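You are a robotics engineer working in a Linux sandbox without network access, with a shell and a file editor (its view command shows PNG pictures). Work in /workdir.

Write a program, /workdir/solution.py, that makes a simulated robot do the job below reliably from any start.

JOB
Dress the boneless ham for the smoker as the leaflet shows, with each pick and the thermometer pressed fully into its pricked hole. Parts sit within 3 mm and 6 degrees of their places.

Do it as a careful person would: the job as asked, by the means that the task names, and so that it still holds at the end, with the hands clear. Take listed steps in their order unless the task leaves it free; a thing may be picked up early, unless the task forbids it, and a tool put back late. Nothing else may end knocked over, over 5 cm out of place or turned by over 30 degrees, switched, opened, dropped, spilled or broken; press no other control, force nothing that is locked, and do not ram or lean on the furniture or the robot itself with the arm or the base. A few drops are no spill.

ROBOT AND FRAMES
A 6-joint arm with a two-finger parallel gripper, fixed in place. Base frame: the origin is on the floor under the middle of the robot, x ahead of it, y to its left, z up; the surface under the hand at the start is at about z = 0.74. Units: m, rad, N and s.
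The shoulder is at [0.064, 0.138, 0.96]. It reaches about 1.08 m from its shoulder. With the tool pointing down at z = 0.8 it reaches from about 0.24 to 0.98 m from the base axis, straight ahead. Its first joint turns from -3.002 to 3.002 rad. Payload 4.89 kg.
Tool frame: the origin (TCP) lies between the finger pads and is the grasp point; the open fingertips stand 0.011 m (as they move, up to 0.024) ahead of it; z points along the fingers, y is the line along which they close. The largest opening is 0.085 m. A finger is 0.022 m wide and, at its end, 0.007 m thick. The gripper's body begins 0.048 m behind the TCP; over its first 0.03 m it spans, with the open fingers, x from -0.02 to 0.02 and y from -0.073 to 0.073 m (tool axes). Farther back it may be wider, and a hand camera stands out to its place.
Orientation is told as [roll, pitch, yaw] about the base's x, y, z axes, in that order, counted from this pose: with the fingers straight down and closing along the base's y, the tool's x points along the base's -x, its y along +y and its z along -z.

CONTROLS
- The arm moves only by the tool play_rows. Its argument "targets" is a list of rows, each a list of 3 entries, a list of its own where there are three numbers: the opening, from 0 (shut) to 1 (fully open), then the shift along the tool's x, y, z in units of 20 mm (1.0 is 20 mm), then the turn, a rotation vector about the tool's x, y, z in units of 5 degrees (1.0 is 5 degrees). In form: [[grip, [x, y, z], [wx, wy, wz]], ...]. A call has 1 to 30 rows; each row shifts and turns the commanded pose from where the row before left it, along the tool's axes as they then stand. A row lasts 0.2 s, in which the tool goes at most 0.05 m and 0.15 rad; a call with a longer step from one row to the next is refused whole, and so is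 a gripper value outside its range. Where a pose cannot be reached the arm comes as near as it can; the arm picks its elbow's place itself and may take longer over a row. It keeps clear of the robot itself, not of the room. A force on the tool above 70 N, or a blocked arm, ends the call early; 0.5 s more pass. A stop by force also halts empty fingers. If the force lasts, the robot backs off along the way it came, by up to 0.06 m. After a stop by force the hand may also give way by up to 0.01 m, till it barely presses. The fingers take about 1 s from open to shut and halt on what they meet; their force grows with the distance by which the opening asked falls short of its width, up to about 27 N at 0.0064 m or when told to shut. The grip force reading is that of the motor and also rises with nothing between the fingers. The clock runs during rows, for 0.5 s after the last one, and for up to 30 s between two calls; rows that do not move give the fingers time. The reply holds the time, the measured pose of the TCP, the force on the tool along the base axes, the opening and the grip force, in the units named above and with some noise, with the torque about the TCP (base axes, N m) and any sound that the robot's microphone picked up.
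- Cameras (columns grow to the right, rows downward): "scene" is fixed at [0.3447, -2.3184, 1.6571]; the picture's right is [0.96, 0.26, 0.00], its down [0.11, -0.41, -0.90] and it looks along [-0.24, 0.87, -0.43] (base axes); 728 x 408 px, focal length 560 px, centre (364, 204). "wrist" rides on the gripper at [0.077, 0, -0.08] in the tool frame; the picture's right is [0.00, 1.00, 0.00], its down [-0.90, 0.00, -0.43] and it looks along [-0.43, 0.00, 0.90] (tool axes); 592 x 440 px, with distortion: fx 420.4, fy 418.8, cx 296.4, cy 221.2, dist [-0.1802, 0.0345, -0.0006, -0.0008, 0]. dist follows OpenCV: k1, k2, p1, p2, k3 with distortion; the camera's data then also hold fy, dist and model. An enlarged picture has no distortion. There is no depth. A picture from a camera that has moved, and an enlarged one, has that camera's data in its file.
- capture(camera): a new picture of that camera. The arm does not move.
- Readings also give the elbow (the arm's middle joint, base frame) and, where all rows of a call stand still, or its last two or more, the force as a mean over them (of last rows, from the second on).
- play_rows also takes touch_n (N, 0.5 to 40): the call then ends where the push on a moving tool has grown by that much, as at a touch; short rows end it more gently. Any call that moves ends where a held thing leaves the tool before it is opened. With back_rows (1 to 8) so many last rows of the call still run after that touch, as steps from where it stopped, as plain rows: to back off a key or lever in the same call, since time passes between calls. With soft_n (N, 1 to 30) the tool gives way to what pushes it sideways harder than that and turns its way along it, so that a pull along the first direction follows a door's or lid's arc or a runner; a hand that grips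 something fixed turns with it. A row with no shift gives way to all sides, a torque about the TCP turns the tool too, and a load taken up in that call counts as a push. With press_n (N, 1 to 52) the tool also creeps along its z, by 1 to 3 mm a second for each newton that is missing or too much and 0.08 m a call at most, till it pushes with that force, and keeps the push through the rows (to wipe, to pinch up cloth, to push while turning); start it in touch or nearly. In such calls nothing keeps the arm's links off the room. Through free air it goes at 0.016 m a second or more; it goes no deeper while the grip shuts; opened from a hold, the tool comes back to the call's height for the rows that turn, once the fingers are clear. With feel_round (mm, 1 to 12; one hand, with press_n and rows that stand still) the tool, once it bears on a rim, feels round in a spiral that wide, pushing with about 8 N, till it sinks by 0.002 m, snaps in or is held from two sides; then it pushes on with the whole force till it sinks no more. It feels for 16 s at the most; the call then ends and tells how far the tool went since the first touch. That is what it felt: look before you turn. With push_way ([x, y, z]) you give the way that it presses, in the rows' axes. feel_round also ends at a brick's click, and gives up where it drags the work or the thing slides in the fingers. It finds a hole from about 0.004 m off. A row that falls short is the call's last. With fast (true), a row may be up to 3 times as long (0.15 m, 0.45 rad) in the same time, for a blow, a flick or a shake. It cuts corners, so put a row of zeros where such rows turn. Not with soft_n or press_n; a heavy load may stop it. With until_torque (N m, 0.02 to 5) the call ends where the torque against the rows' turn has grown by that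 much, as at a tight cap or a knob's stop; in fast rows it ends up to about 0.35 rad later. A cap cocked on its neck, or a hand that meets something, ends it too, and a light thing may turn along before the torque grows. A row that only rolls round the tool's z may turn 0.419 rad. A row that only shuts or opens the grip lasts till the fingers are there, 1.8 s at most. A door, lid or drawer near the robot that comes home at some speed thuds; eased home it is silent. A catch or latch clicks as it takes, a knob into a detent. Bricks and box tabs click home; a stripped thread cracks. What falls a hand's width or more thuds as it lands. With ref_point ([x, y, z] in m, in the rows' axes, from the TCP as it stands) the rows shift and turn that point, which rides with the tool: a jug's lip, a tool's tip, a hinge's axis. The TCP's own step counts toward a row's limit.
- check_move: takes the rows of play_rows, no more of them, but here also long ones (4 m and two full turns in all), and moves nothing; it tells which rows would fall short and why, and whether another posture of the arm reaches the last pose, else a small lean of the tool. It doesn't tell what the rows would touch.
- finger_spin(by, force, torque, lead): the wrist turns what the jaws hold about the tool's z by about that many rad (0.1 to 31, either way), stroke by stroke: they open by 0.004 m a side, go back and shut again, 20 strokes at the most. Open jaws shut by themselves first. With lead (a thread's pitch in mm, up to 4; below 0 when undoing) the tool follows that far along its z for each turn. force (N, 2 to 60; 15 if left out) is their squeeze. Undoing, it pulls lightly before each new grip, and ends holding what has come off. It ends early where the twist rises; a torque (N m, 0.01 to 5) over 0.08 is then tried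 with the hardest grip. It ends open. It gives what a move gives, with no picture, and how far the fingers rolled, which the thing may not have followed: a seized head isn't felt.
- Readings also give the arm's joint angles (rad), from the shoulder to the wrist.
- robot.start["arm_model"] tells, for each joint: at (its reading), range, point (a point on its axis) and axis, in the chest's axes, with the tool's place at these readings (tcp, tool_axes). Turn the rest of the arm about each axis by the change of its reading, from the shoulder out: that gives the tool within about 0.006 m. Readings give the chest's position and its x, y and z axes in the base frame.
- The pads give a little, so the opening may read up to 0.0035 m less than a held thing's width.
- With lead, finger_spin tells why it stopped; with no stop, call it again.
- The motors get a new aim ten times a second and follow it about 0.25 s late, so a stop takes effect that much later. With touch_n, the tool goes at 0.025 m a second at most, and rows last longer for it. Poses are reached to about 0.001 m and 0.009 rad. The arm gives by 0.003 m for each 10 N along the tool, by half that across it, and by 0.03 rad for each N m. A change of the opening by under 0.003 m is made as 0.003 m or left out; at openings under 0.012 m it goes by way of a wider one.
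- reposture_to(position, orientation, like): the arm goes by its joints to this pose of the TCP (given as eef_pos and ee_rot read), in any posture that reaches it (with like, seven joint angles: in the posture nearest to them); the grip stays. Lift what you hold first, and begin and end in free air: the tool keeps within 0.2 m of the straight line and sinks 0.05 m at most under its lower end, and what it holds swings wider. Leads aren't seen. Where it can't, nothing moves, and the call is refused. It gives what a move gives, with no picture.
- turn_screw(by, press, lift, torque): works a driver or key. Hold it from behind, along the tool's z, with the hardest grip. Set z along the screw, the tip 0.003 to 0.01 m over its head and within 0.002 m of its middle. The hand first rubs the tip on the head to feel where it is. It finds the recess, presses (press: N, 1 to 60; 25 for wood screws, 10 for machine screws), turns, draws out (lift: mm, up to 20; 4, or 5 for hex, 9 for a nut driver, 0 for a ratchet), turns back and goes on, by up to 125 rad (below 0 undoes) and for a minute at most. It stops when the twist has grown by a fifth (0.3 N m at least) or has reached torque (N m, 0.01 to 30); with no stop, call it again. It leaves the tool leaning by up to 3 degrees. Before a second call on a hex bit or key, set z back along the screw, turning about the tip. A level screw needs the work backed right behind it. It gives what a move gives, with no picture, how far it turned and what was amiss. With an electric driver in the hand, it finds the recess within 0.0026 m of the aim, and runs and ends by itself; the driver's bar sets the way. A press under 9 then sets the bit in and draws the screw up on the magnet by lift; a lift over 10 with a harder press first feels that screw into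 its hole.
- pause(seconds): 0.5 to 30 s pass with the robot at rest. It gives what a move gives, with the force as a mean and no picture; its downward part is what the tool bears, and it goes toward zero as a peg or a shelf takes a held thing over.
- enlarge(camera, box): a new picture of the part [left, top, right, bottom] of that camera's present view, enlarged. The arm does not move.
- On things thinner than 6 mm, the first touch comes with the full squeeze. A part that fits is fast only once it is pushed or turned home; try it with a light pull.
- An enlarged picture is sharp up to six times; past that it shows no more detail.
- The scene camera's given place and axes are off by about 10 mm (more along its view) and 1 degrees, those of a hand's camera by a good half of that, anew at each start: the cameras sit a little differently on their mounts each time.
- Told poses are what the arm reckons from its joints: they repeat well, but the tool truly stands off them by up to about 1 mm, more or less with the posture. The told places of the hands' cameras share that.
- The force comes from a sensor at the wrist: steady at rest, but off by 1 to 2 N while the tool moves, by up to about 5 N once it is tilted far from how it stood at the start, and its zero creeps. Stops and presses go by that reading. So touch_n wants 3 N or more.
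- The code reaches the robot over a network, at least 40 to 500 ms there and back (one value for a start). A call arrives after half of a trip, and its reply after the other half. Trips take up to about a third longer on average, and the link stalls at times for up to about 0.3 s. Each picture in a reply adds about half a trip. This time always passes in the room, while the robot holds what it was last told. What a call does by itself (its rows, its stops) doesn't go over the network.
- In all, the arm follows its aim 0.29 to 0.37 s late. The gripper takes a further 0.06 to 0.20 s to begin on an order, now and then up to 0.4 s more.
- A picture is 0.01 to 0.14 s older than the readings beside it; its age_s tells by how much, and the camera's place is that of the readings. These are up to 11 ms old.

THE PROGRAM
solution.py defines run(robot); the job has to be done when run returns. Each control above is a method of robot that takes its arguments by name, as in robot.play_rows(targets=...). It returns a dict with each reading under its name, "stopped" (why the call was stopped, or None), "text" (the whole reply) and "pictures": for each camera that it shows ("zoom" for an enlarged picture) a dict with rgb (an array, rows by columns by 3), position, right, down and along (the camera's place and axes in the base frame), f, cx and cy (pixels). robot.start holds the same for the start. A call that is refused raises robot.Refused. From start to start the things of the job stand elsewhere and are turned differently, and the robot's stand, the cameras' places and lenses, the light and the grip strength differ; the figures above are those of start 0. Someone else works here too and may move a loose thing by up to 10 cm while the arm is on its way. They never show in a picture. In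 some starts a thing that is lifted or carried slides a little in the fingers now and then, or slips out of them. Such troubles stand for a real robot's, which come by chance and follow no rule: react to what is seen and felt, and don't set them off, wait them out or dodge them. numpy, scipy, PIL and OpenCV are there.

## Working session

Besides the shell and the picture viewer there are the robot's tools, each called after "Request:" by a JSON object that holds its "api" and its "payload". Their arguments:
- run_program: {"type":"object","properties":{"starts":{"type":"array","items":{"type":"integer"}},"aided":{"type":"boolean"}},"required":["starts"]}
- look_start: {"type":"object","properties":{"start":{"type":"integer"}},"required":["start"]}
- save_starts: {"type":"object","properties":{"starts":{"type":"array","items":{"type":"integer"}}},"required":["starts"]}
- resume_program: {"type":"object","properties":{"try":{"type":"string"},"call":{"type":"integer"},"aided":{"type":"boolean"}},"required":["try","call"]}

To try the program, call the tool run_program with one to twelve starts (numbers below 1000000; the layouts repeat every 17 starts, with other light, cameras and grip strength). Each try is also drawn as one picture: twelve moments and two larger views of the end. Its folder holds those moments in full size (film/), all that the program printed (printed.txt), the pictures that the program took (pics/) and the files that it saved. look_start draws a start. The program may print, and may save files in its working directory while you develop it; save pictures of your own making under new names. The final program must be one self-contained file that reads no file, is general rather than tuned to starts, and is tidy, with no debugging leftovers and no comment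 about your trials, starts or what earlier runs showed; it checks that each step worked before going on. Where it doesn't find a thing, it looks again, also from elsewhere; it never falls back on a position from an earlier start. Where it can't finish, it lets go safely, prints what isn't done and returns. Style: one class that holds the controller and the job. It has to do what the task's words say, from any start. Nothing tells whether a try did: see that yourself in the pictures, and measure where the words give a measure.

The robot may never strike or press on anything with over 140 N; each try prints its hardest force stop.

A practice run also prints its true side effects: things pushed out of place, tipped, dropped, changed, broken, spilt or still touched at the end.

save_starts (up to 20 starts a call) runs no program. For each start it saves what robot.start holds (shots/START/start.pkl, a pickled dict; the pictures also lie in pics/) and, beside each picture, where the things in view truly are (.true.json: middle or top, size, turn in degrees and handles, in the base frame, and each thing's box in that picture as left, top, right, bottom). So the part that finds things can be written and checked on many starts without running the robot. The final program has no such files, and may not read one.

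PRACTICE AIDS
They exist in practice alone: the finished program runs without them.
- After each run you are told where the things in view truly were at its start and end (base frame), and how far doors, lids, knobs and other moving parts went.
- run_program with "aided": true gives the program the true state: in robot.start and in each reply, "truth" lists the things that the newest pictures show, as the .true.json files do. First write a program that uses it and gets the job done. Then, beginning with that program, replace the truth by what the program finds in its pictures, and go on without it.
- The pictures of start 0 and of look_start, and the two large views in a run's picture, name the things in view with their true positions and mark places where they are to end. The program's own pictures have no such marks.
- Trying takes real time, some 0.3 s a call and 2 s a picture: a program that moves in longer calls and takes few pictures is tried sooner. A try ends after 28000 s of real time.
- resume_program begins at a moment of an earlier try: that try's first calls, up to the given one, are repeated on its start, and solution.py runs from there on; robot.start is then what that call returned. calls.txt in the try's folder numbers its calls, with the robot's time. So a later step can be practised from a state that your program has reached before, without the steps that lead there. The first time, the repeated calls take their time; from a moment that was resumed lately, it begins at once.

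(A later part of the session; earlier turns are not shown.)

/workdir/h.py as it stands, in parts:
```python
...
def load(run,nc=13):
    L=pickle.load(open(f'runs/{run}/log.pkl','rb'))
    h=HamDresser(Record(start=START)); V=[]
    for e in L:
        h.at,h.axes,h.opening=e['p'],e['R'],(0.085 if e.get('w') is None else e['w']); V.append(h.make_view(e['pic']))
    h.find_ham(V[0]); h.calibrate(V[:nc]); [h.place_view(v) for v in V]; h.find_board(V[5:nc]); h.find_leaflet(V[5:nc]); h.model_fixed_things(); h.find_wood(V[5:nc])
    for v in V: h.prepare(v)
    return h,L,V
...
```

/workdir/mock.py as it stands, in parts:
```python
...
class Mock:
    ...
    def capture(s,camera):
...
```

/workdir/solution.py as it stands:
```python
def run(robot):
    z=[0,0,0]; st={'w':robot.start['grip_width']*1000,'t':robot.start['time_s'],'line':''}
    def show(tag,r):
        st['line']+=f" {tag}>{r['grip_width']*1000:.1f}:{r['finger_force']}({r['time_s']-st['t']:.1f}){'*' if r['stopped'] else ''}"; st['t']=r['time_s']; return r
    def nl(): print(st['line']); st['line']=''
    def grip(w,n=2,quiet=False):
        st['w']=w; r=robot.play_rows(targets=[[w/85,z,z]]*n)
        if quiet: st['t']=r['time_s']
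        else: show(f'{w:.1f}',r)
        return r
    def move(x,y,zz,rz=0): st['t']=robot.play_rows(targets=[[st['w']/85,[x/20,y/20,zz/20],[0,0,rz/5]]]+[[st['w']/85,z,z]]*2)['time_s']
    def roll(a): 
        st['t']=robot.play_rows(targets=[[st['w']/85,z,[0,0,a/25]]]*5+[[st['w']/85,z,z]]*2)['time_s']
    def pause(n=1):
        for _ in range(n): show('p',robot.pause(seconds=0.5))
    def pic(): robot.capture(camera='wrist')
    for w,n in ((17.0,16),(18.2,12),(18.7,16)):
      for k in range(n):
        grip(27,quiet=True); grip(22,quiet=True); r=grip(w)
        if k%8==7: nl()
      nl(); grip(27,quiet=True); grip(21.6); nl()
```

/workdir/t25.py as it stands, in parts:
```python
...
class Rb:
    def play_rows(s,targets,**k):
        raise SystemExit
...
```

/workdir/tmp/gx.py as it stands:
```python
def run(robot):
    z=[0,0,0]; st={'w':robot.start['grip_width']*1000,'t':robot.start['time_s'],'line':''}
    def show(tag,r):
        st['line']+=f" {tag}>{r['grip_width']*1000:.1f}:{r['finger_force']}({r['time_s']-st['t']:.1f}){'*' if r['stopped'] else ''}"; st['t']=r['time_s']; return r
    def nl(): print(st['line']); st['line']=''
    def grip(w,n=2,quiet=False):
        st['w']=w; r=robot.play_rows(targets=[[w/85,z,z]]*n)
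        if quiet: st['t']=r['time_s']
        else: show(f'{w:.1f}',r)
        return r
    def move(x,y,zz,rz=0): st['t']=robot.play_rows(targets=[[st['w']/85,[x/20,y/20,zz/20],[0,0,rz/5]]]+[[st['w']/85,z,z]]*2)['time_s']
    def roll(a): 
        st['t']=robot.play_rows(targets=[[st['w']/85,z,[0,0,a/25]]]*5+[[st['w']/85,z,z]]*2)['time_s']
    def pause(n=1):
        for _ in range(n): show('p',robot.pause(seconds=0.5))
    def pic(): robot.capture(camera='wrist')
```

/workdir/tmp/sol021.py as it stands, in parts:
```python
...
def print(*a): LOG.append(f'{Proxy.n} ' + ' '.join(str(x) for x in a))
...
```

Request:
{"api": "resume_program", "payload": {"try": "021_start20", "call": 121, "aided": true}}

```text
start 20: the program ran to its end; ended at 469 s after 138 calls; force stops 0; side effects: garnish cherry1 broken; picture: runs/031_start20/film.png
truly, at the start (base frame, m): pineapple ring middle [0.368, 0.798, 0.758], turned -139.0 degrees; pineapple ring middle [0.313, 0.699, 0.758], turned -95.0 degrees; pineapple ring middle [0.396, 0.405, 0.756], turned -23.0 degrees; cherry pick middle [0.677, 0.318, 0.764], turned 132.0 degrees; cherry pick middle [0.523, 0.235, 0.752], turned -5.0 degrees; cherry pick middle [0.717, 0.173, 0.764], turned -33.0 degrees; cherry pick middle [0.804, 0.343, 0.764], turned -58.0 degrees; kumquat pick middle [0.481, 0.243, 0.752], turned -80.0 degrees; kumquat pick middle [0.705, 0.229, 0.764], turned 109.0 degrees; kumquat pick middle [0.838, 0.232, 0.751], turned -130.0 degrees; kumquat pick middle [0.792, 0.437, 0.764], turned -16.0 degrees; meat thermometer middle [0.661, 0.207, 0.763], turned 28.0 degrees
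truly, at the end (base frame, m): pineapple ring middle [0.477, 0.501, 0.848], turned 20.0 degrees; pineapple ring middle [0.536, 0.442, 0.848], turned -165.0 degrees; pineapple ring middle [0.535, 0.559, 0.848], turned -140.0 degrees; pineapple ring middle [0.594, 0.499, 0.848], turned -22.0 degrees; cherry pick middle [0.523, 0.235, 0.752], turned -5.0 degrees; cherry pick middle [0.717, 0.173, 0.764], turned -33.0 degrees; cherry pick middle [0.804, 0.343, 0.764], turned -58.0 degrees; kumquat pick middle [0.481, 0.243, 0.752], turned -80.0 degrees; kumquat pick middle [0.705, 0.229, 0.764], turned 109.0 degrees; kumquat pick middle [0.838, 0.232, 0.751], turned -130.0 degrees; meat thermometer middle [0.661, 0.207, 0.763], turned 28.0 degrees; carving board middle [0.528, 0.493, 0.773], turned -45.0 degrees; boneless ham middle [0.535, 0.5, 0.797], turned -45.0 degrees
 17.0>20.5:11.3(2.1) 17.0>20.5:12.1(1.5) 17.0>20.2:14.8(1.5) 17.0>20.2:14.2(1.5) 17.0>20.2:13.1(1.5) 17.0>20.2:13.4(1.5) 17.0>20.2:13.2(1.3) 17.0>20.2:11.6(1.8)
 17.0>20.2:12.7(1.5) 17.0>20.2:11.3(1.9) 17.0>20.2:12.9(1.9) 17.0>20.2:12.4(1.9) 17.0>20.2:12.9(1.5) 17.0>20.2:11.6(1.5) 17.0>20.2:10.8(1.3) 17.0>20.2:11.0(1.4)

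 21.6>21.6:0.1(1.5)
 18.2>20.5:5.0(1.7) 18.2>20.2:3.8(2.6) 18.2>20.2:4.1(1.1) 18.2>20.2:4.4(1.1) 18.2>20.2:4.0(1.1) 18.2>20.2:4.0(1.0) 18.2>20.2:3.8(1.1) 18.2>20.2:3.7(1.1)
 18.2>20.2:3.9(1.1) 18.2>20.2:3.9(1.1) 18.2>20.2:3.9(1.7) 18.2>20.2:3.9(1.1)
 21.6>21.2:0.1(1.3)
 18.7>24.5:1.2(1.8)* 18.7>19.1:0.1(1.1) 18.7>19.1:0.0(1.1) 18.7>18.7:1.3(1.1) 18.7>19.1:0.7(1.1) 18.7>19.1:0.6(1.1) 18.7>19.1:0.2(1.0) 18.7>19.1:0.5(1.1)
 18.7>19.1:0.1(1.1) 18.7>19.1:0.1(1.1) 18.7>18.7:0.9(1.1) 18.7>19.1:1.1(1.1) 18.7>19.1:0.0(1.1) 18.7>19.1:0.5(1.1) 18.7>19.1:0.1(1.1) 18.7>19.1:0.2(1.0)

 21.6>21.2:0.1(1.3)
```

```bash
cd /workdir && cp tmp/gx.py solution.py && cat >> solution.py <<'E'
    import numpy as np
    def where():
        p=robot.pause(seconds=0.5); show('p',p)
        r=robot.capture(camera='wrist'); T=[t for t in r['truth'] if 'ring' in t['name']]
        t=min(T,key=lambda t:np.linalg.norm(np.array(t['centre'])-p['eef_pos']))
        st['line']+=f" [{np.round((np.array(t['centre'])-p['eef_pos'])*1000)} t{t['tilt']} Fz{p['ft_force'][2]}]"
    def rows(v,n,rot=z): st['t']=robot.play_rows(targets=[[st['w']/85,[x/20 for x in v],rot]]*n+[[st['w']/85,z,z]]*2)['time_s']
    for w in (69.2,68.8,68.4,68.0,67.6):
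        for k in range(5):
            grip(75,quiet=True); grip(w)
        where(); rows([0,0,-20],5); rows([40,0,0],2); rows([-40,0,0],2); rows(z,5,[0,0,1.6]); rows(z,5,[0,0,-1.6]); where(); rows([0,0,20],5); nl()
E
```

```text
(no output)
```

Request:
{"api": "resume_program", "payload": {"try": "021_start14", "call": 35, "aided": true}}

```text
start 14: the program ran to its end; ended at 266 s after 100 calls; force stops 0; side effects: garnish ring0 is still touched; picture: runs/032_start14/film.png
truly, at the start (base frame, m): pineapple ring middle [0.249, 0.645, 0.758], turned -45.0 degrees; pineapple ring middle [0.217, 0.75, 0.758], turned -146.0 degrees; pineapple ring middle [0.051, 0.552, 0.758], turned 147.0 degrees; pineapple ring middle [0.1, 0.677, 0.758], turned 20.0 degrees; cherry pick middle [0.386, 0.182, 0.751], turned 127.0 degrees; cherry pick middle [0.332, 0.224, 0.752], turned -25.0 degrees; cherry pick middle [0.569, 0.434, 0.765], turned 73.0 degrees; kumquat pick middle [0.541, 0.154, 0.764], turned 115.0 degrees; kumquat pick middle [0.413, 0.142, 0.75], turned 102.0 degrees; kumquat pick middle [0.608, 0.132, 0.752], turned 9.0 degrees; kumquat pick middle [0.713, 0.363, 0.752], turned 33.0 degrees; meat thermometer middle [0.644, 0.158, 0.758], turned -61.0 degrees; boneless ham middle [0.359, 0.465, 0.797], turned -45.0 degrees
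truly, at the end (base frame, m): pineapple ring middle [0.248, 0.644, 0.758], turned -40.0 degrees; pineapple ring middle [0.217, 0.75, 0.758], turned -146.0 degrees; pineapple ring middle [0.051, 0.552, 0.758], turned 147.0 degrees; pineapple ring middle [0.1, 0.677, 0.758], turned 20.0 degrees; kumquat pick middle [0.541, 0.155, 0.764], turned 114.0 degrees; kumquat pick middle [0.413, 0.142, 0.75], turned 102.0 degrees; kumquat pick middle [0.713, 0.363, 0.752], turned 33.0 degrees; meat thermometer middle [0.642, 0.157, 0.758], turned -89.0 degrees; boneless ham middle [0.359, 0.465, 0.797], turned -45.0 degrees; carving board middle [0.351, 0.457, 0.773], turned -45.0 degrees; ham garnish leaflet middle [0.51, 0.73, 0.873], turned -40.0 degrees; handset middle [0.309, 0.627, 0.426], turned -45.0 degrees; thermometer dock middle [0.206, 0.822, 0.439], turned -45.0 degrees; cream prep board middle [0.206, 0.822, 0.427], turned -45.0 degrees
 69.2>69.4:0.7(1.6) 69.2>69.4:0.4(2.0) 69.2>69.4:0.4(1.5) 69.2>69.4:0.0(1.5) 69.2>69.4:0.0(1.6) p>69.4:0.1(1.3) [[ -0.   0. -11.] t0 Fz0.0] p>69.4:0.0(1.4) [[   2.    1. -112.] t0 Fz-0.6]
 68.8>69.0:0.9(1.6) 68.8>69.0:0.6(1.5) 68.8>69.4:1.2(1.6) 68.8>69.0:0.8(1.6) 68.8>69.0:0.9(1.8) p>69.0:0.8(1.3) [[  1.   0. -12.] t0 Fz-0.4] p>69.0:1.0(1.3) [[  0.  -0. -12.] t0 Fz-0.7]
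 68.4>69.0:0.4(1.6) 68.4>68.6:1.6(1.8) 68.4>69.0:0.9(1.5) 68.4>69.0:0.9(1.6) 68.4>68.6:1.8(1.6) p>68.6:1.5(1.3) [[  1.   0. -12.] t0 Fz1.0] p>68.6:1.5(1.3) [[  0.  -0. -13.] t0 Fz0.2]
 68.0>68.6:2.5(2.1)* 68.0>67.5:4.1(1.8) 68.0>68.6:0.1(2.3)* 68.0>68.3:1.7(1.5) 68.0>67.5:4.2(1.8) p>67.5:4.6(1.3) [[  1.   1. -12.] t0 Fz1.7] p>67.5:4.4(1.3) [[  0.  -0. -12.] t0 Fz-0.2]
 67.6>68.3:2.4(1.9)* 67.6>68.3:2.4(1.8)* 67.6>68.3:2.8(2.1)* 67.6>68.3:3.3(1.9)* 67.6>71.4:1.4(1.8)* p>67.9:1.9(1.3) [[ -0.   0. -11.] t0 Fz0.6] p>67.9:2.1(1.3) [[ -0.   0. -11.] t0 Fz-0.6]
```

```bash
cd /workdir && cp tmp/gx.py solution.py && cat >> solution.py <<'E'
    def probe():
        for w in (69.2,68.4,67.6,66.8,66.0,65.2):
            grip(w+4,quiet=True); r=grip(w)
            if r['finger_force']>0.7: break
        nl()
    grip(72); grip(62.0); pause(3); show('P',robot.pause(seconds=20)); nl(); probe()
    for k in range(8):
        grip(73,quiet=True); grip(62.0)
    nl(); probe()
E
```

```text
(no output)
```

Request:
{"api": "resume_program", "payload": {"try": "021_start14", "call": 35, "aided": true}}

```text
start 14: the program ran to its end; ended at 174 s after 30 calls; force stops 0; side effects: garnish ring0 is still touched; picture: runs/033_start14/film.png
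truly, at the start (base frame, m): pineapple ring middle [0.249, 0.645, 0.758], turned -45.0 degrees; pineapple ring middle [0.217, 0.75, 0.758], turned -146.0 degrees; pineapple ring middle [0.051, 0.552, 0.758], turned 147.0 degrees; pineapple ring middle [0.1, 0.677, 0.758], turned 20.0 degrees; cherry pick middle [0.386, 0.182, 0.751], turned 127.0 degrees; cherry pick middle [0.332, 0.224, 0.752], turned -25.0 degrees; cherry pick middle [0.569, 0.434, 0.765], turned 73.0 degrees; kumquat pick middle [0.541, 0.154, 0.764], turned 115.0 degrees; kumquat pick middle [0.413, 0.142, 0.75], turned 102.0 degrees; kumquat pick middle [0.608, 0.132, 0.752], turned 9.0 degrees; kumquat pick middle [0.713, 0.363, 0.752], turned 33.0 degrees; meat thermometer middle [0.644, 0.158, 0.758], turned -61.0 degrees; boneless ham middle [0.359, 0.465, 0.797], turned -45.0 degrees
truly, at the end (base frame, m): pineapple ring middle [0.249, 0.645, 0.758], turned -43.0 degrees; pineapple ring middle [0.217, 0.75, 0.758], turned -146.0 degrees; pineapple ring middle [0.051, 0.552, 0.758], turned 147.0 degrees; pineapple ring middle [0.1, 0.677, 0.758], turned 20.0 degrees; kumquat pick middle [0.541, 0.155, 0.764], turned 114.0 degrees; kumquat pick middle [0.413, 0.142, 0.75], turned 102.0 degrees; kumquat pick middle [0.713, 0.363, 0.752], turned 33.0 degrees; meat thermometer middle [0.642, 0.157, 0.758], turned -90.0 degrees; boneless ham middle [0.359, 0.465, 0.797], turned -45.0 degrees; carving board middle [0.351, 0.458, 0.773], turned -45.0 degrees; ham garnish leaflet middle [0.51, 0.73, 0.873], turned -40.0 degrees; handset middle [0.309, 0.627, 0.426], turned -45.0 degrees; thermometer dock middle [0.206, 0.822, 0.439], turned -45.0 degrees; cream prep board middle [0.206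, 0.822, 0.427], turned -45.0 degrees
 72.0>72.5:0.1(1.5) 62.0>65.5:17.1(2.4) p>65.5:17.8(1.4) p>65.5:17.1(1.3) p>65.5:17.2(1.3) P>65.5:17.4(20.8)
 69.2>69.4:0.2(1.5) 68.4>69.0:1.1(1.6)
 62.0>65.5:17.3(2.5) 62.0>65.5:17.2(2.6) 62.0>65.5:16.2(2.7) 62.0>65.5:17.8(2.5) 62.0>65.5:16.8(2.6) 62.0>65.1:17.8(2.4) 62.0>65.5:17.0(2.0) 62.0>65.5:16.4(2.7)
 69.2>69.4:0.1(1.6) 68.4>69.0:1.3(1.5)
```

```bash
cd /workdir && cp tmp/gx.py solution.py && cat >> solution.py <<'E'
    for k in range(8):
        grip(36,quiet=True); move(0,3 if k%2 else -3,0); grip(17.3)
    nl()
    for k in range(8):
        grip(36,quiet=True); move(0,3 if k%2 else -3,0); grip(25); grip(17.3)
    nl()
    for k in range(8):
        grip(26,quiet=True); grip(17.3)
    nl()
    for w in (22,21.5):
        grip(27,quiet=True); grip(w)
    nl()
E
```

```text
(no output)
```

Request:
{"api": "resume_program", "payload": {"try": "021_start20", "call": 121, "aided": true}}

```text
start 20: the program ran to its end; ended at 402 s after 76 calls; force stops 0; side effects: garnish cherry1 is still touched; picture: runs/034_start20/film.png
truly, at the start (base frame, m): pineapple ring middle [0.368, 0.798, 0.758], turned -139.0 degrees; pineapple ring middle [0.313, 0.699, 0.758], turned -95.0 degrees; pineapple ring middle [0.396, 0.405, 0.756], turned -23.0 degrees; cherry pick middle [0.677, 0.318, 0.764], turned 132.0 degrees; cherry pick middle [0.523, 0.235, 0.752], turned -5.0 degrees; cherry pick middle [0.717, 0.173, 0.764], turned -33.0 degrees; cherry pick middle [0.804, 0.343, 0.764], turned -58.0 degrees; kumquat pick middle [0.481, 0.243, 0.752], turned -80.0 degrees; kumquat pick middle [0.705, 0.229, 0.764], turned 109.0 degrees; kumquat pick middle [0.838, 0.232, 0.751], turned -130.0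 degrees; kumquat pick middle [0.792, 0.437, 0.764], turned -16.0 degrees; meat thermometer middle [0.661, 0.207, 0.763], turned 28.0 degrees
truly, at the end (base frame, m): pineapple ring middle [0.477, 0.501, 0.848], turned 20.0 degrees; pineapple ring middle [0.536, 0.442, 0.848], turned -165.0 degrees; pineapple ring middle [0.535, 0.559, 0.848], turned -140.0 degrees; pineapple ring middle [0.594, 0.499, 0.848], turned -22.0 degrees; cherry pick middle [0.524, 0.233, 0.752], turned -11.0 degrees; cherry pick middle [0.717, 0.173, 0.764], turned -33.0 degrees; cherry pick middle [0.804, 0.343, 0.764], turned -58.0 degrees; kumquat pick middle [0.481, 0.243, 0.752], turned -80.0 degrees; kumquat pick middle [0.705, 0.229, 0.764], turned 109.0 degrees; kumquat pick middle [0.838, 0.232, 0.751], turned -130.0 degrees; meat thermometer middle [0.661, 0.207, 0.763], turned 28.0 degrees; carving board middle [0.528, 0.493, 0.773], turned -45.0 degrees; boneless ham middle [0.535, 0.5, 0.797], turned -45.0 degrees
 17.3>20.5:11.0(2.1) 17.3>20.5:10.7(2.3) 17.3>20.5:8.1(1.5) 17.3>20.5:10.7(2.1) 17.3>20.2:11.1(2.0) 17.3>20.5:10.6(2.1) 17.3>20.5:10.5(2.3) 17.3>20.5:11.1(2.1)
 25.0>25.2:0.1(1.5) 17.3>20.5:10.5(1.5) 25.0>25.2:0.0(1.3) 17.3>20.5:10.4(1.4) 25.0>25.2:0.1(1.5) 17.3>20.5:10.5(1.5) 25.0>25.2:0.1(1.5) 17.3>20.5:10.6(2.1) 25.0>25.2:0.0(1.3) 17.3>20.5:10.3(1.8) 25.0>25.2:0.1(1.3) 17.3>20.5:11.6(1.3) 25.0>25.2:0.0(1.5) 17.3>20.5:10.4(1.5) 25.0>25.2:0.0(1.3) 17.3>20.5:10.9(1.8)
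 17.3>20.5:10.9(2.1) 17.3>20.5:10.8(1.8) 17.3>20.5:10.6(1.5) 17.3>20.5:10.8(2.1) 17.3>20.5:10.9(2.0) 17.3>20.5:10.4(1.5) 17.3>20.5:10.8(2.0) 17.3>20.5:10.7(2.1)
 22.0>22.3:0.1(1.3) 21.5>21.6:0.5(1.2)
```

```bash
cd /workdir && cat runs/01[5-9]_start*/log.txt runs/02[01]_start*/log.txt | grep "Trying again" | cut -d' ' -f2- | cut -c1-70 | sort | uniq -c | sort -rn | head -20; echo; grep -h "examine" runs/018_start*/log.txt runs/021_start*/log.txt | python3 -c "
import sys,re
for l in sys.stdin:
    v=[float(x) for x in re.findall(r'-?[\d.]+',l.split('moved')[1])]
    if (v[0]**2+v[1]**2)**.5>15: print(l.strip()[:120])
" | head -20
```

```text
     17 Trying again: the arm fell short.
     12 Trying again: the jaws missed the ring.
     10 Trying again: the hand has no room to set the cherry in.
      6 Trying again: the jaws missed the kumquat.
      6 Trying again: the hand has no room to set the ring in.
      5 Trying again: the ring has moved.
      5 Trying again: the hand has no room to grip the cherry.
      3 Trying again: the thermometer did not go home.
      3 Trying again: the ring is no longer there.
      3 Trying again: the ring did not stay at its hole.
      2 Trying again: the cherry slipped out of the fingers.
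      2 Trying again: stopped in row 9: the held thing left the tool; the comm
      1 Trying again: the thermometer is no longer there.
      1 Trying again: the thermometer can't be made out in the hand.
      1 Trying again: the ring slipped out of the fingers.
      1 Trying again: the hand met something while it turned the pick.
      1 Trying again: the hand has no room to get at the ring.
      1 Trying again: the cherry can't be made out in the hand.
      1 Trying again: stopped in row 8: the held thing left the tool; the comm
      1 Trying again: stopped in row 6: the held thing left the tool; the comm

451 examine kumquat m0.57 M2.00 err [ 0.2  0.1 -0.6] dtilt -1 tilt 93 moved [14.  -8.5 -0.6]
394 examine cherry m0.50 M1.80 err [-0.7 -1.9 -0.2] dtilt -0 tilt 101 moved [ -3.4 -25.    0.3]
249 examine cherry m0.59 M1.95 err [ 0.5 -0.3  1. ] dtilt 0 tilt 101 moved [17.7  1.   0.2]
```

```bash
cd /workdir && cat src/20_see.py
```

```text
    # ---------------------------------------------------------------- pictures

    def make_view(self, picture):
        view = Record(rgb=picture["rgb"].astype(np.float32), told_at=np.array(picture["position"]),
                      told_axes=Rotation.from_matrix(
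                          np.array([picture[k] for k in ("right", "down", "along")]).T).as_matrix(),
                      focal=np.array([picture["f"], picture.get("fy", picture["f"])]),
                      centre=np.array([picture["cx"], picture["cy"]]) - 0.5,
                      dist=np.array(picture.get("dist", np.zeros(5))),
                      read_at=self.at, read_axes=self.axes, opening=self.opening, depth=None)
        self.place_view(view)
        return view

    def place_view(self, view):
        """Works out where the camera and the tool truly were for a picture."""
        told_at = view.told_at - self.told_shift
        view.at = told_at + view.told_axes @ self.mount[:3]
        view.axes = view.told_axes @ turn(self.mount[3:])
        view.tool_axes = view.told_axes @ self.lens_axes.T
        view.tool_at = told_at - view.tool_axes @ LENS

    @staticmethod
    def project(view, points):
        local = (points - view.at) @ view.axes
        depth = np.maximum(local[..., 2], 1e-3)
        x, y = np.clip(local[..., 0] / depth, -1.5, 1.5), np.clip(local[..., 1] / depth, -1.5, 1.5)
        k1, k2, p1, p2, _ = view.dist
        r2 = x * x + y * y
        gain = 1 + r2 * (k1 + k2 * r2)
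        bent = np.stack([x * gain + 2 * p1 * x * y + p2 * (r2 + 2 * x * x),
                         y * gain + 2 * p2 * x * y + p1 * (r2 + 2 * y * y)], -1)
        return bent * view.focal + view.centre, depth

    @staticmethod
    def rays(view, pixels):
        """Rays through pixels, scaled to a depth of one."""
        lens = np.array([[view.focal[0], 0, view.centre[0]], [0, view.focal[1], view.centre[1]], [0, 0, 1]])
        flat = cv2.undistortPointsIter(np.array(pixels, float).reshape(-1, 1, 2), lens, view.dist,
                                       None, None, (3, 15, 1e-6)).reshape(-1, 2)
        return np.c_[flat, np.ones(len(flat))] @ view.axes.T

    def on_level(self, view, pixels, height):
        rays = self.rays(view, pixels)
        return view.at + rays * ((height - view.at[2]) / np.minimum(rays[:, 2], -0.05))[:, None]

    @staticmethod
    def pick_up_pixels(image, pixels, outside=0.0):
        flat = pixels.reshape(-1, 2).astype(np.float32)
        padded = np.vstack([flat, np.zeros((-len(flat) % 512 or 512, 2), np.float32)]).reshape(-1, 512, 2)
        values = cv2.remap(image, padded, None, cv2.INTER_LINEAR, borderValue=(outside,) * 4)
        return values.reshape(-1, *image.shape[2:])[:len(flat)].reshape(pixels.shape[:-1] + image.shape[2:])

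    def sample(self, view, image, points):
        return self.pick_up_pixels(image, self.project(view, points)[0])

    def visible(self, view, points):
        """Which points are in the picture and hidden by neither the hand nor the fixed things."""
        pixels, depth = self.project(view, points)
        return depth < self.pick_up_pixels(view.depth, pixels) + 4 * MM

    def find_wood(self, views):
        """Takes the tint of the board, against which all colours are judged."""
        spots = self.placed(self.board, box_corners([np.r_[-0.37:-0.15:0.01, 0.29:0.37:0.01], np.r_[-0.14:0.14:0.01], (0.012,)]))
        colours = np.vstack([self.sample(view, view.rgb, spots) for view in views])
        logs = np.log(colours[colours[:, 0] > 0.7 * np.median(colours[colours[:, 0] > 0, 0])] + 5)
        self.wood = np.median(logs[:, 1:] - logs[:, :1], 0)

    def prepare(self, view):
        """Adds the expected depth and the colour maps, taken against the colour of the wood."""
        rows, columns = view.rgb.shape[:2]
        grid = np.stack(np.meshgrid(np.arange(columns // 3) * 3 + 1, np.arange(rows // 3) * 3 + 1), -1)
        rays = self.rays(view, grid).astype(np.float32)
        local, eye = rays @ view.tool_axes.astype(np.float32), (view.at - view.tool_at) @ view.tool_axes
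        hand = np.min([ray_entry(p, eye, local) for p in self.hand_model(view.opening).planes[:9]], 0)
        hits = np.array([ray_entry(solid.planes, view.at, rays) for solid in self.solids.values()])

        def spread(values, reach):
            small = cv2.erode(values.reshape(grid.shape[:2]).astype(np.float32), np.ones((reach, reach)))
            return cv2.resize(small, (columns, rows), interpolation=cv2.INTER_NEAREST)

        view.depth = np.minimum(spread(np.minimum(hits.min(0), 3), 1), spread(np.minimum(hand, 3), 3))
        view.clear = spread(np.isinf(hand), 7)
        behind = np.array(list(self.solids))[hits.argmin(0)]
        view.off_leaflet = spread(behind != "leaflet", 5)
        smooth = cv2.GaussianBlur(view.rgb, (0, 0), 0.8)
        logs = np.log(smooth + 5)
        tint = logs[..., 1:] - logs[..., :1]
        green, blue = np.moveaxis(tint - self.wood, -1, 0)
        lit = np.clip(smooth[..., 0] / 40 - 0.2, 0, 1) * view.clear
        yellow = ramp(np.maximum(2 * green, 3 * green) - blue, 0.15, 0.35) * ramp(green, -0.6, -0.45) * lit
        view.stripes = np.dstack([green / 0.22, logs[..., 1] / 0.6, blue / 0.6])
        view.maps = {"ring": yellow, "kumquat": yellow * (1 - 0.6 * ramp(green, 0.03, 0.11)),
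                     "cherry": ramp(green, -0.55, -0.95) * lit,
                     "thermometer": ramp(blue, 0.15, 0.55) * ramp(green, -0.02, 0.08) * lit}
        share = np.exp(self.wood).astype(np.float32)
        view.edges = np.dstack([smooth.mean(2), 3.5 * (smooth[..., 1] - share[0] * smooth[..., 0]),
                                1.5 * (smooth[..., 2] - share[1] * smooth[..., 0])])
        dx, dy = (cv2.Sobel(view.edges, cv2.CV_32F, k, 1 - k) / 8 for k in (1, 0))
        xx, yy, xy = (dx * dx).sum(2), (dy * dy).sum(2), (dx * dy).sum(2)
        slope = np.sqrt(xx + yy) + 1e-3
        grain = np.dstack([xx - yy, 2 * xy]) / (slope * (slope + 0.08 * (view.edges[..., 0] + 25)))[..., None]
        view.grain = [cv2.GaussianBlur(grain, (0, 0), 2.2), grain]
        return view

    # ---------------------------------------------------------------- finding the fixed things

    def find_marks(self, view):
        """Pixels of dark holes with a white rim."""
        red, blue = (cv2.GaussianBlur(view.rgb[..., k], (0, 0), 0.6) for k in (0, 2))
        pit = cv2.GaussianBlur(red, (0, 0), 4) - cv2.GaussianBlur(red, (0, 0), 1.5)
        spots = np.argwhere((pit == cv2.dilate(pit, np.ones((9, 9)))) & (pit > 8))[:, ::-1]
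        angle = np.linspace(0, 2 * np.pi, 12, endpoint=False)
        circle = np.c_[np.cos(angle), np.sin(angle)]
        sizes = np.array([2.4, 3, 3.8, 4.8, 6, 7.5, 9.5])
        rims = spots[:, None, None] + sizes[:, None, None] * circle
        rim = np.sort(self.pick_up_pixels(blue, rims), -1)[..., 1]
        beyond = np.median(self.pick_up_pixels(blue, 2 * rims - spots[:, None, None], 255), -1)
        contrast = rim - np.maximum(beyond, blue[spots[:, 1], spots[:, 0]][:, None])
        marks = []
        for spot, by_size in zip(spots.astype(float), contrast):
            if by_size.max() < 16:
                continue
            size = sizes[by_size.argmax()]
            patch = box_corners([np.linspace(-size, size, 15)] * 2)
            patch = patch[np.linalg.norm(patch, axis=1) <= size]
            for _ in range(4):
                values = self.pick_up_pixels(red, spot + patch)
                weight = np.maximum(0.35 * values.min() + 0.65 * np.percentile(values, 80) - values, 0) + 1e-6
                spot = spot + weight @ patch / weight.sum()
            marks.append(spot)
        return np.reshape(marks, (-1, 2))

    def find_ham(self, view):
        """Matches the pattern of holes in a picture; sets the ham's rough place if it is there."""
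        marks = self.find_marks(view)[:40]
        if len(marks) < 7:
            return False
        spots = self.on_level(view, marks, TABLE_HEIGHT + HAM_TOP)
        flat, pattern = spots[:, 0] + 1j * spots[:, 1], HAM_HOLES[:, 0] + 1j * HAM_HOLES[:, 1]
        best = (2.6, None, None)
        for middle, other in itertools.permutations(flat, 2):
            spin = (other - middle) / pattern[1]
            if 0.88 < abs(spin) < 1.12:
                misses = np.abs(middle + spin * pattern[:, None] - flat).min(1)
                cost = np.minimum(misses / (15 * MM), 1).sum()
                best = min(best, (cost, middle, spin), key=lambda entry: entry[0])
        _, middle, spin = best
        if middle is None:
            return False
        yaw = np.angle(spin if (spin * 1j / middle).real > 0 else -spin)
        self.ham = Record(at=np.array([middle.real, middle.imag, TABLE_HEIGHT + HAM_TOP]), yaw=yaw)
        self.holes = self.ham.at + HAM_HOLES @ turn(UP * yaw).T
        return True

    def match_holes(self, view):
        """Pairs the marks in a picture with the ham's holes: (hole numbers, pixels)."""
        marks = self.find_marks(view)
        if len(marks) < 3:
            return np.zeros(0, int), marks[:0]
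        apart = self.on_level(view, marks, self.ham.at[2])[None] - self.holes[:, None]
        shifts = [s for s in apart.reshape(-1, 3) if np.linalg.norm(s) < 40 * MM] or [np.zeros(3)]
        misses = min((np.linalg.norm(apart - s, axis=-1) for s in shifts),
                     key=lambda m: np.minimum(m.min(1), 12 * MM).sum())
        numbers = np.flatnonzero(misses.min(1) < 12 * MM)
        return numbers, marks[misses.argmin(1)[numbers]]

    def calibrate(self, views):
        """Finds the camera's true mount and the ham's holes from several pictures of them."""
        self.lens_axes = Rotation.from_matrix([v.read_axes.T @ v.told_axes for v in views]).mean().as_matrix()
        self.told_shift = np.mean([v.told_at - v.read_at - v.read_axes @ LENS for v in views], 0)
        matches = [self.match_holes(view) for view in views]
        if sum(len(numbers) >= 5 for numbers, _ in matches) < 4:
            return False

        def misses(x):
            self.mount = x[:6]
            self.ham = Record(at=x[6:9], yaw=x[9])
            self.holes = self.ham.at + (HAM_HOLES + x[10:].reshape(-1, 3)) @ turn(UP * x[9]).T
            result = [x[:6] * 15, x[10:] * 500]
            for view, (numbers, pixels) in zip(views, matches):
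                self.place_view(view)
                result.append((self.project(view, self.holes[numbers])[0] - pixels).ravel())
            return np.concatenate(result)

        start = np.r_[self.mount, self.ham.at, self.ham.yaw, np.zeros(HAM_HOLES.size)]
        fit = least_squares(misses, start, loss="soft_l1", f_scale=0.4, x_scale=MM)
        self.table = fit.x[8] - HAM_TOP
        return np.median(np.abs(misses(fit.x)[6 + HAM_HOLES.size:])) < 0.4

    def placed(self, pose, points):
        """Points given in the axes of a thing on the table, for one or many poses (x, y, yaw)."""
        x, y, yaw = np.moveaxis(np.asarray(pose)[..., None, :], -1, 0)
        cos, sin = np.cos(yaw), np.sin(yaw)
        return np.stack([x + cos * points[:, 0] - sin * points[:, 1], y + sin * points[:, 0] + cos * points[:, 1],
                         self.table + points[:, 2] + 0 * x], -1)

    def find_board(self, views):
        """Finds the board by the dark holes in its racks."""
        pits = []
        for view in views:
            red = np.log(view.rgb[..., 0] + 10)
            pit = cv2.morphologyEx(cv2.GaussianBlur(red, (0, 0), 0.7), cv2.MORPH_BLACKHAT, np.ones((9, 9)))
            pits.append([cv2.GaussianBlur(np.minimum(pit, 0.8), (0, 0), blur) for blur in (2.5, 1)])

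        def score(poses, sharp):
            points = self.placed(poses, RACK_HOLES)
            return np.sqrt(sum(self.sample(v, pit[sharp], points) for v, pit in zip(views, pits))).mean(-1)

        rough = max((climb(lambda poses: score(poses, 0), [*self.ham.at[:2], self.ham.yaw + flip],
                           [12 * MM, 12 * MM, 1.5 * DEG], self.rng, 3000) for flip in (0, np.pi)),
                    key=lambda result: result[1])[0]
        self.board, quality = climb(lambda poses: score(poses, 1), rough, [MM, MM, 0.2 * DEG], self.rng)
        return quality

    def find_leaflet(self, views):
        """Finds the standing leaflet by the white margins at its foot and sides."""
        whites = []
        for view in views:
            logs = np.log(cv2.GaussianBlur(view.rgb, (0, 0), 1.2) + 5)
            white = np.clip((logs[..., 2] - logs[..., 0] + 0.65) / 0.3, 0, 1) * np.clip(logs[..., 2] - 3.6, 0, 1)
            whites.append(white.astype(np.float32))

        def border(inset):
            foot = [[x, inset] for x in np.linspace(-0.19, 0.19, 14)]
            sides = [[side * (LEAFLET[0] / 2 - inset), y] for side in (1, -1) for y in np.linspace(0.02, 0.12, 6)]
            x, up = np.array(foot + sides).T
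            return np.c_[x, up * np.cos(LEAFLET[2]), up * np.sin(LEAFLET[2])]

        def score(poses, inset):
            inner, outer = self.placed(poses, border(inset)), self.placed(poses, border(-inset))
            return sum(np.maximum(self.sample(v, white, inner) - self.pick_up_pixels(
                white, self.project(v, outer)[0], 1.0), 0) for v, white in zip(views, whites)).mean(-1)

        start = [*(self.ham.at + 0.19 * heading(self.ham.yaw + np.pi / 2))[:2], self.ham.yaw]
        rough, _ = climb(lambda poses: score(poses, 8 * MM), start, [0.05, 0.05, 7 * DEG], self.rng, 5000)
        self.leaflet, quality = climb(lambda poses: score(poses, 2 * MM), rough, [4 * MM, 4 * MM, DEG], self.rng)
        return quality

    def model_fixed_things(self):
        angle = np.linspace(0, 2 * np.pi, 20, endpoint=False)
        oval = np.c_[np.cos(angle), np.sin(angle)]
        oval = np.sign(oval) * np.abs(oval) ** 0.77
        ham = np.vstack([np.c_[oval * size, np.full(len(oval), z)] for size, z in
                         [((122, 98), 10), ((133, 108), 57), ((127, 103), 88), ((114, 92), 102)]]) * MM
        width, length, lean = LEAFLET
        leaflet = np.array([[side * width / 2, y, z] for side in (1, -1) for y, z in
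                            [(0, 0), (length * np.cos(lean), length * np.sin(lean)), (length * np.cos(lean), 0)]])
        corners = {"table": self.placed(self.board, box_corners([(-2, 2), (-2, 2), (-0.3, 0)])),
                   "ham": self.placed([*self.ham.at[:2], self.ham.yaw], ham),
                   "leaflet": self.placed(self.leaflet, leaflet),
                   "stand": self.arm.pivot + box_corners([(-0.1, 0.1), (-0.1, 0.1), (-0.9, -0.05)])}
        names = "board", "inner rack", "outer rack", "block", "end wall", "back wall", "shelf"
        for name, spans in zip(names, [*BOARD_BOXES, *WALLS]):
            corners[name] = self.placed(self.board, box_corners(spans))
        self.solids = {name: convex_solid(points) for name, points in corners.items()}
```

```bash
cd /workdir && cat > t32.py <<'E'
import pickle,glob,numpy as np
for d in sorted(glob.glob('runs/0[12]*_start*/log.pkl')):
    try: P=pickle.load(open(d,'rb'))['pics']
    except Exception as e: continue
    H=np.array([t['centre']+[t['yaw']] for p in P for t in p['truth'] if t['name']=='boneless ham'])
    if len(H)<10: continue
    r=np.ptp(H,axis=0)
    print(d[5:-8].replace('_start',':'), f'{np.hypot(r[0],r[1])*1000:.0f}/{r[3]:.0f}', end='; ')
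E
python3 t32.py; echo; ls runs/021_start29 runs/021_start29/pics | head -50; tail -3 runs/021_start29/calls.txt
```

```text
012:1 0/0; 012:11 0/0; 014:11 0/0; 014:2 1/0; 014:5 0/0; 014:6 0/0; 014:8 0/0; 015:0 0/0; 015:1 0/0; 015:10 0/0; 015:12 0/0; 015:15 0/0; 015:3 0/0; 015:4 0/0; 015:7 0/0; 018:0 0/0; 018:10 0/0; 018:13 0/0; 018:14 0/0; 018:16 0/0; 018:2 0/0; 018:3 0/0; 018:5 0/0; 018:6 0/0; 018:7 0/0; 018:8 0/0; 018:9 0/0; 021:11 1/0; 021:14 1/0; 021:18 0/0; 021:20 2/0; 021:21 0/0; 021:25 0/0; 021:27 0/0; 021:28 1/0; 021:32 0/0; 021:4 0/0; 021:6 0/0; 
runs/021_start29:
calls.txt
film
film.png
pics
printed.txt
solution.py

runs/021_start29/pics:
000_scene.json
000_scene.png
000_wrist.json
000_wrist.png
002_wrist.json
002_wrist.png
005_wrist.json
005_wrist.png
007_wrist.json
007_wrist.png
011_wrist.json
011_wrist.png
013_wrist.json
013_wrist.png
016_wrist.json
016_wrist.png
019_wrist.json
019_wrist.png
021_wrist.json
021_wrist.png
024_wrist.json
024_wrist.png
026_wrist.json
026_wrist.png
029_wrist.json
029_wrist.png
031_wrist.json
031_wrist.png
034_wrist.json
034_wrist.png
24 47.7 s capture
25 50.3 s play_rows
26 50.7 s capture
```

```bash
cd /workdir && cat src/25_parts.py
```

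```text
    # ---------------------------------------------------------------- finding the parts

    def patch_score(self, views, kind, centres):
        """How much the pictures show the colour of a part's head round each centre, and not beyond."""
        inner, outer, hole = {"ring": (25, 45, 4), "cherry": (7.5, 16, None), "kumquat": (7, 19, None),
                              "thermometer": (4, 30, None)}[kind]
        angle = np.linspace(0, 2 * np.pi, 12, endpoint=False)[:, None]
        total, weight = np.zeros(len(centres)), np.zeros(len(centres))
        for view in views:
            one, two = (EX, EY) if hole else across(unit(centres.mean(0) - view.at))
            circle = (np.cos(angle) * one + np.sin(angle) * two) * MM
            shown = self.visible(view, centres[:, None] + inner * circle + 4 * MM * UP)
            inside = self.sample(view, view.maps[kind], centres[:, None] + inner * circle)
            beyond = self.sample(view, view.maps[kind], centres[:, None] + outer * circle).mean(1)
            if hole:
                beyond = beyond + 0.5 * self.sample(view, view.maps[kind], centres[:, None] + hole * circle).mean(1)
            total += (inside * shown).sum(1) / 12 - 0.7 * beyond * shown.mean(1)
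            weight += shown.mean(1)
        return total / (weight + 0.35)

    def all_holes(self):
        return np.vstack([self.holes, self.placed(self.board, RACK_HOLES)])

    def hole_under(self, part):
        """The number of the hole that a pick or the thermometer stands in, if it does."""
        apart = np.linalg.norm((self.all_holes() - part.at)[:, :2], axis=1)
        return int(apart.argmin()) if apart.min() < 6 * MM and part.axis[2] < -0.9 else None

    def on_work_top(self, points, margin=0.0):
        x, y, _ = ((points - self.on_board(0, 0)) @ turn(UP * self.board[2])).T
        return (np.abs(x) < 0.7 - margin) & (y > margin - 0.265) & (y < 0.3 - margin)

    def unlikeliness(self, kind, centres):
        """Zero for heads that rest on something or stand over a hole, one where none can be."""
        least, usual = {"ring": (2, 9), "thermometer": (5, 23)}.get(kind, (7, 12))
        gap = np.min([gap_to(solid.planes, centres) for solid in self.solids.values()]
                     + [part_gap(part, centres) + 3 * MM for part in self.home.values()], 0) / MM
        floating = np.clip((gap - usual) * 0.015, 0, 0.4)
        if kind != "ring":
            floating *= np.linalg.norm(centres[:, None, :2] - self.all_holes()[:, :2], axis=-1).min(1) > 7 * MM
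        return np.where(self.on_work_top(centres) & (gap > least) & (gap < usual + 60), floating, 1.0)

    def unexplained(self, view, kind, known):
        """The colour map for a kind, without the leaflet's drawings and the known parts of a like colour."""
        image = view.maps[kind] * view.off_leaflet
        for part in known:
            if part.kind == kind or (part.kind, kind) == ("ring", "kumquat"):
                outline = cv2.convexHull(self.project(view, part_skin(part, 8 * MM))[0].astype(np.int32))
                covered = cv2.fillConvexPoly(np.zeros_like(image), outline, 1 if part.kind == kind else 0.45)
                image = np.maximum(image - cv2.dilate(covered, np.ones((5, 5))), 0)
        return image

    def find_heads(self, views, kind, known, within):
        """Likely centres of rings, fruit or dials with their scores, best first."""
        size = {"ring": 35, "thermometer": 8}.get(kind, 10) * MM
        heights = self.table + np.arange(4, 200, 2) * MM

        def score(centres):
            return self.patch_score(views, kind, centres) - self.unlikeliness(kind, centres)

        seeds = [(part.at, score(part.at[None])[0]) for part in self.loose if part.kind == kind and within(part.at)]
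        for view in views:
            radius = size * view.focal[0] / (view.at[2] - self.table)
            blobs = cv2.GaussianBlur(self.unexplained(view, kind, known), (0, 0),
                                     radius * (0.75 if kind == "ring" else 0.5))
            blobs += np.linspace(0, 1e-3, blobs.size, dtype=np.float32).reshape(blobs.shape)
            peaks = np.argwhere((blobs == cv2.dilate(blobs, np.ones((int(radius) | 1,) * 2))) & (blobs > 0.2))
            peaks = peaks[np.argsort(-blobs[tuple(peaks.T)])[:14]]
            for ray in self.rays(view, peaks[:, ::-1]) if len(peaks) else []:
                centres = view.at + ray * ((heights - view.at[2]) / min(ray[2], -0.05))[:, None]
                centres = centres[(self.unlikeliness(kind, centres) < 1) & within(centres)]
                if len(centres):
                    scores = score(centres)
                    seeds.append((centres[scores.argmax()], scores.max()))
        found = [climb(score, at, [size / 4] * 3, self.rng, 100, 4) for at, _ in spaced(seeds, 0.15, 0.7 * size)[:12]]
        return spaced(found, 0.3, (0.9 if kind == "ring" else 1.6) * size)

    def ring_score(self, views, centres, axes):
        """How well rings at these poses lie within the yellow of the pictures."""
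        angle = np.linspace(0, 2 * np.pi, 16, endpoint=False)[:, None, None]
        first = unit(np.cross(axes, across(axes[0])[0]))
        circle = np.cos(angle) * first + np.sin(angle) * np.cross(axes, first)
        points = centres + np.concatenate([radius * circle + along * axes for radius, along in
                                           MM * np.array([(33.5, -5), (33.5, 4), (16, -5), (16, 4), (25, 0)])])
        total, weight = np.zeros(len(centres)), np.zeros(len(centres))
        for view in views:
            shown = self.visible(view, points)
            total += (shown * self.sample(view, view.maps["ring"], points)).mean(0)
            weight += shown.mean(0)
        return total / (weight + 0.05)

    def shaft_score(self, views, kind, centres, axes):
        """How well stripes in the pictures fit the knob and stick, or the dial, stem and probe."""
        stations = [(along, radius) for form, low, high, radius, _ in SHAPES[kind] if form != "ball"
                    for along in np.arange(low + 3 * MM, high - 3 * MM, 4 * MM)]
        *_, length, radius, _ = SHAPES[kind][-1]
        stations = np.array(stations + [(length + 0.5 * MM, radius), (length + 3 * MM, radius)])
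        spine = centres[:, None] + stations[:, :1] * axes[:, None]
        total, weight = np.zeros(spine.shape[:2]), np.zeros(spine.shape[:2])
        for view in views:
            side = unit(np.cross(axes, centres - view.at))[:, None]
            shown = self.visible(view, spine)
            one, two = (self.sample(view, view.stripes, spine + way * side * stations[:, 1:] * 0.4)
                        - self.sample(view, view.stripes, spine + way * side * (stations[:, 1:] + 2.5 * MM))
                        for way in (1, -1))
            stripe = np.minimum(one, two) + 0.25 * (one + two)
            total += shown * np.clip(stripe.max(-1) + 0.5 * stripe[..., 0], -0.5, 1)
            weight += shown
        stripes = total / (weight + 0.5)
        return (stripes[:, :-2].sum(1) - np.maximum(stripes[:, -2:], 0).sum(1)) / (len(stations) - 2)

    def unrest(self, kind, centres, axes):
        """Zero for picks or thermometers that lie on two supports; it grows as they float or sink in."""
        gaps = []
        for form, low, high, radius, _ in SHAPES[kind]:
            whole = form == "ball" or radius > 20 * MM
            along = np.zeros(1) if whole else np.linspace(low + 2 * MM, high - MM, 5)
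            spine = centres[:, None] + along[:, None] * axes[:, None]
            gaps.append(gaps_to(self.obstacles(loose=False), spine) - radius)
        first, second, _ = np.sort(gaps, 0)
        return np.clip((np.maximum(-first, second) / MM - 3) * 0.04, 0, 0.6)

    def edge_scorer(self, views, part, freedom):
        """A function that tells how well the part's outline follows edges after small moves.

        Each row of the freedom is a shift and a turn; a move says how much of each is taken.
        """
        outlines = []
        for view in views:
            points, normals = part_outline(part, view.at)
            shown = self.visible(view, points)
            points, normals = points[shown], normals[shown]
            motions = freedom[:, None, :3] + np.cross(freedom[:, None, 3:], points - part.at)
            pixels = self.project(view, points)[0]
            rates = (self.project(view, points + 0.01 * motions)[0] - pixels) / 0.01
            x, y = unit(self.project(view, points + MM * normals)[0] - pixels).T
            outlines.append([a.astype(np.float32) for a in (pixels.ravel(), rates.reshape(len(freedom), -1),
                                                            np.c_[x * x - y * y, 2 * x * y].ravel())])
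        count = sum(len(pixels) for pixels, _, _ in outlines) / 2 + 30

        def score(moves, sharp=1):
            total = np.zeros(len(moves))
            for view, (pixels, rates, facing) in zip(views, outlines):
                if len(pixels):
                    spots = (pixels + moves.astype(np.float32) @ rates).reshape(len(moves), -1, 2)
                    total += cv2.remap(view.grain[sharp], spots, None, cv2.INTER_LINEAR).reshape(len(moves), -1) @ facing
            return total / count

        return score

    def search_edges(self, views, guess, freedom):
        """The pose within this freedom of a guess in which the part's outline follows edges best."""
        def shifted(part, move):
            step = move @ freedom
            return Record(kind=part.kind, at=part.at + step[:3], axis=turn(step[3:]) @ part.axis)

        score, ones = self.edge_scorer(views, guess, freedom), np.ones(len(freedom))
        moves = self.rng.standard_normal((6000, len(ones))) * np.linspace(0, 1.5, 6000)[:, None] ** 0.5
        for spread in (0.35, 0.25, 0.15):
            best = moves[np.argsort(-score(moves, 0))[:100]]
            moves = np.vstack([best, np.repeat(best, 20, 0) + spread * self.rng.standard_normal((2000, len(ones)))])
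        scores = score(moves, 0)
        top = np.argsort(-scores)[:200]
        found = []
        for move, _ in spaced(zip(moves[top], scores[top]), -1, 0.5)[:3]:
            part = shifted(guess, move)
            move, match = climb(self.edge_scorer(views, part, freedom), 0 * ones, 0.15 * ones, self.rng, 300, 5)
            found.append(shifted(part, move))
            found[-1].match = match
        return max(found, key=lambda part: part.match)

    def refit(self, views, guess, shift, lean):
        """The part where the pictures show it, within about this shift and lean of a guess."""
        freedom = np.zeros((5, 6))
        freedom[:3, :3], freedom[3:, 3:] = shift * np.eye(3), lean * np.array(across(guess.axis))
        found = self.search_edges(views, guess, freedom)
        part = self.fit_edges(views, found, 1.2 * MM, 2 * MM)
        part.match = found.match
        return part

    def find_edges(self, view, part, span):
        """Points on a part's outline with their normals, and how far off and how clear the edge is at each."""
        points, normals = part_outline(part, view.at)
        shown = self.visible(view, points + span * normals) & self.visible(view, points - span * normals)
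        points, normals = points[shown], normals[shown]
        pixel = self.project(view, part.at)[1] / view.focal[0]
        width = max(span, 2 * pixel)
        offsets = np.arange(-int(width / pixel * 2) - 1, int(width / pixel * 2) + 2) * pixel / 2
        colours = self.sample(view, view.edges, points[:, None] + offsets[:, None] * normals[:, None])
        slope = (np.linalg.norm(colours[:, 2:] - colours[:, :-2], axis=-1)
                 / (colours[..., 0].mean(1, keepdims=True) + 25))
        peak = (slope[:, 1:-1] >= slope[:, :-2]) & (slope[:, 1:-1] >= slope[:, 2:])
        best = (peak * np.sqrt(slope[:, 1:-1]) * np.exp(-0.7 * (offsets[2:-2] / width) ** 2)).argmax(1)
        before, top, after = (slope[np.arange(len(best)), best + k] for k in range(3))
        fraction = np.clip((after - before) / (4 * top - 2 * after - 2 * before + 1e-9), -1, 1)
        return (points, normals, offsets[best + 2] + fraction * pixel / 2,
                np.clip(top / 0.06 - 0.3, 0, 1) * peak.any(1), np.full(len(points), pixel + 0.2 * MM))

    def fit_edges(self, views, guess, reach=3 * MM, slack=10 * MM, firm=None, jaws=None):
        """The part moved onto its edges in the pictures, with the share of them that fits as its quality.

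        It is held firm along one direction if that is given, and may be squashed along the line of the jaws.
        """
        part = Record(kind=guess.kind, at=guess.at, axis=guess.axis, quality=0.0)
        prior = np.diag(np.array([slack] * 3 + [slack / 0.04] * 2 + [0.1]) ** -2.0)
        if firm is not None:
            prior[:3, :3] += np.outer(firm, firm) / (0.1 * MM) ** 2
        for span in np.r_[reach, reach, reach * 0.6, reach * 0.6, [1.0 * MM] * 3]:
            found = [self.find_edges(view, part, span) for view in views]
            if sum(len(edges[0]) for edges in found) < 20:
                return part
            points, normals, misses, weights, noise = (np.concatenate(x) for x in zip(*found))
            first, second = across(part.axis)
            lever = np.cross(points - part.at, normals)
            squash = 0 * misses if jaws is None else ((points - part.at) @ jaws) * (normals @ jaws)
            rows, misses = np.c_[normals, lever @ first, lever @ second, squash] / noise[:, None], misses / noise
            back = np.cross(part.axis, guess.axis)
            pull = prior @ np.r_[guess.at - part.at, back @ first, back @ second, 0]
            step = np.zeros(6)
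            for scale in span / MM * np.array([1.2, 0.7, 0.5]):
                trust = weights / (1 + ((misses - rows @ step) / scale) ** 2) ** 2
                step = np.linalg.solve(rows.T * trust @ rows + prior, rows.T * trust @ misses + pull)
            part.at, part.axis = part.at + step[:3], turn(step[3] * first + step[4] * second) @ part.axis
        part.quality = float(np.mean(weights * (np.abs(misses - rows @ step) < 0.8)))
        return part

    def pose_guesses(self, views, kind, centre):
        """Rough poses of the part whose head is near this centre."""
        if kind == "ring":
            poses = [climb(lambda x: self.ring_score(views, x[:, :3], unit(np.c_[x[:, 3:], -np.ones(len(x))])),
                           [*centre, 0, 0], [4 * MM] * 3 + [lean] * 2, self.rng, 200)[0] for lean in (0.1, 0.6)]
            return [(centre, -UP)] + [(x[:3], unit(np.r_[x[3:], -1])) for x in poses]

        def score(x):
            axes = heading(x[:, 3], x[:, 4])
            return self.shaft_score(views, kind, x[:, :3], axes) - self.unrest(kind, x[:, :3], axes)

        slack, tries, count, rounds = (5 * MM, 4, 300, 6) if kind == "thermometer" else (MM, 2, 150, 3)
        yaw, dip, back = box_corners([np.arange(0, 360, 3) * DEG, np.arange(-33, 40, 6) * DEG,
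                                      (0, 0.015, 0.03) if kind == "thermometer" else (0,)]).T
        poses = np.c_[centre - back[:, None] * heading(yaw, dip), yaw, dip]
        scores = score(poses)
        guesses = []
        for _ in range(tries):
            best = scores.argmax()
            x, _ = climb(score, poses[best], [slack] * 3 + [4 * DEG, 5 * DEG], self.rng, count, rounds)
            guesses.append((x[:3] if kind == "thermometer" else centre, heading(*x[3:])))
            scores[(np.cos(yaw - yaw[best]) > 0.94) & (back == back[best])] = -1
        for hole in self.all_holes():
            if np.linalg.norm((centre - hole)[:2]) < 6 * MM + 2 * slack and centre[2] > hole[2]:
                guesses.append((np.r_[hole[:2], centre[2]], -UP))
        return guesses

    def fit_part(self, views, kind, centre):
        """The best fitting pose of the part whose head is near this centre."""
        round_about = centre + 8 * MM * UP + box_corners([(-0.02, 0, 0.02), (-0.02, 0, 0.02), (0,)])
        views = sorted((view for view in views if self.visible(view, round_about).any()),
                       key=lambda view: np.linalg.norm(view.at - centre))[:5]
        known = [part for part in self.loose if part.kind == kind and overlaps(part, kind, centre)]
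        guesses = [Record(kind=kind, at=at, axis=axis) for at, axis in self.pose_guesses(views, kind, centre)]
        shift, lean = {"ring": (2, 4), "thermometer": (5, 4)}.get(kind, (1.5, 4))
        fits = [self.refit(views, guess, shift * MM, lean * DEG) for guess in guesses + known]
        for part in fits:
            pose = part.at[None], part.axis[None]
            if kind == "ring":
                bonus = self.ring_score(views, *pose)[0] - 0.5
            elif self.hole_under(part) is not None:
                bonus = 0.2
            else:
                bonus = 0.5 * self.shaft_score(views, kind, *pose)[0] - self.unrest(kind, *pose)[0]
            part.merit = 2 * part.match + bonus
        return max(fits, key=lambda part: part.merit)

    def find_parts(self, views, middle=None):
        """The parts that these pictures show, near this middle or anywhere, and that are not yet home."""
        def within(centres):
            return middle is None or np.linalg.norm(centres - middle, axis=-1) < 0.14

        parts = []
        for kind, holes in STEPS:
            wanted, known, fits, found = len(self.missing(kind, holes)), [*self.home.values(), *parts], [], []
            heads = self.find_heads(views, kind, known, within) if wanted else []
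            for at, score in heads:
                sure = [part for part in found if part.merit > 1.6]
                if len(sure) < wanted and not any(overlaps(other, kind, at) for other in known + sure):
                    fits.append(self.fit_part(views, kind, at))
                    fits[-1].merit += 0.5 * score
                    found = []
                    for part in sorted(fits, key=lambda fit: -fit.merit):
                        if part.merit > 1.05 and not any(overlaps(other, kind, part.at) for other in known + found):
                            found.append(part)
            parts += found[:wanted]
        return parts
```

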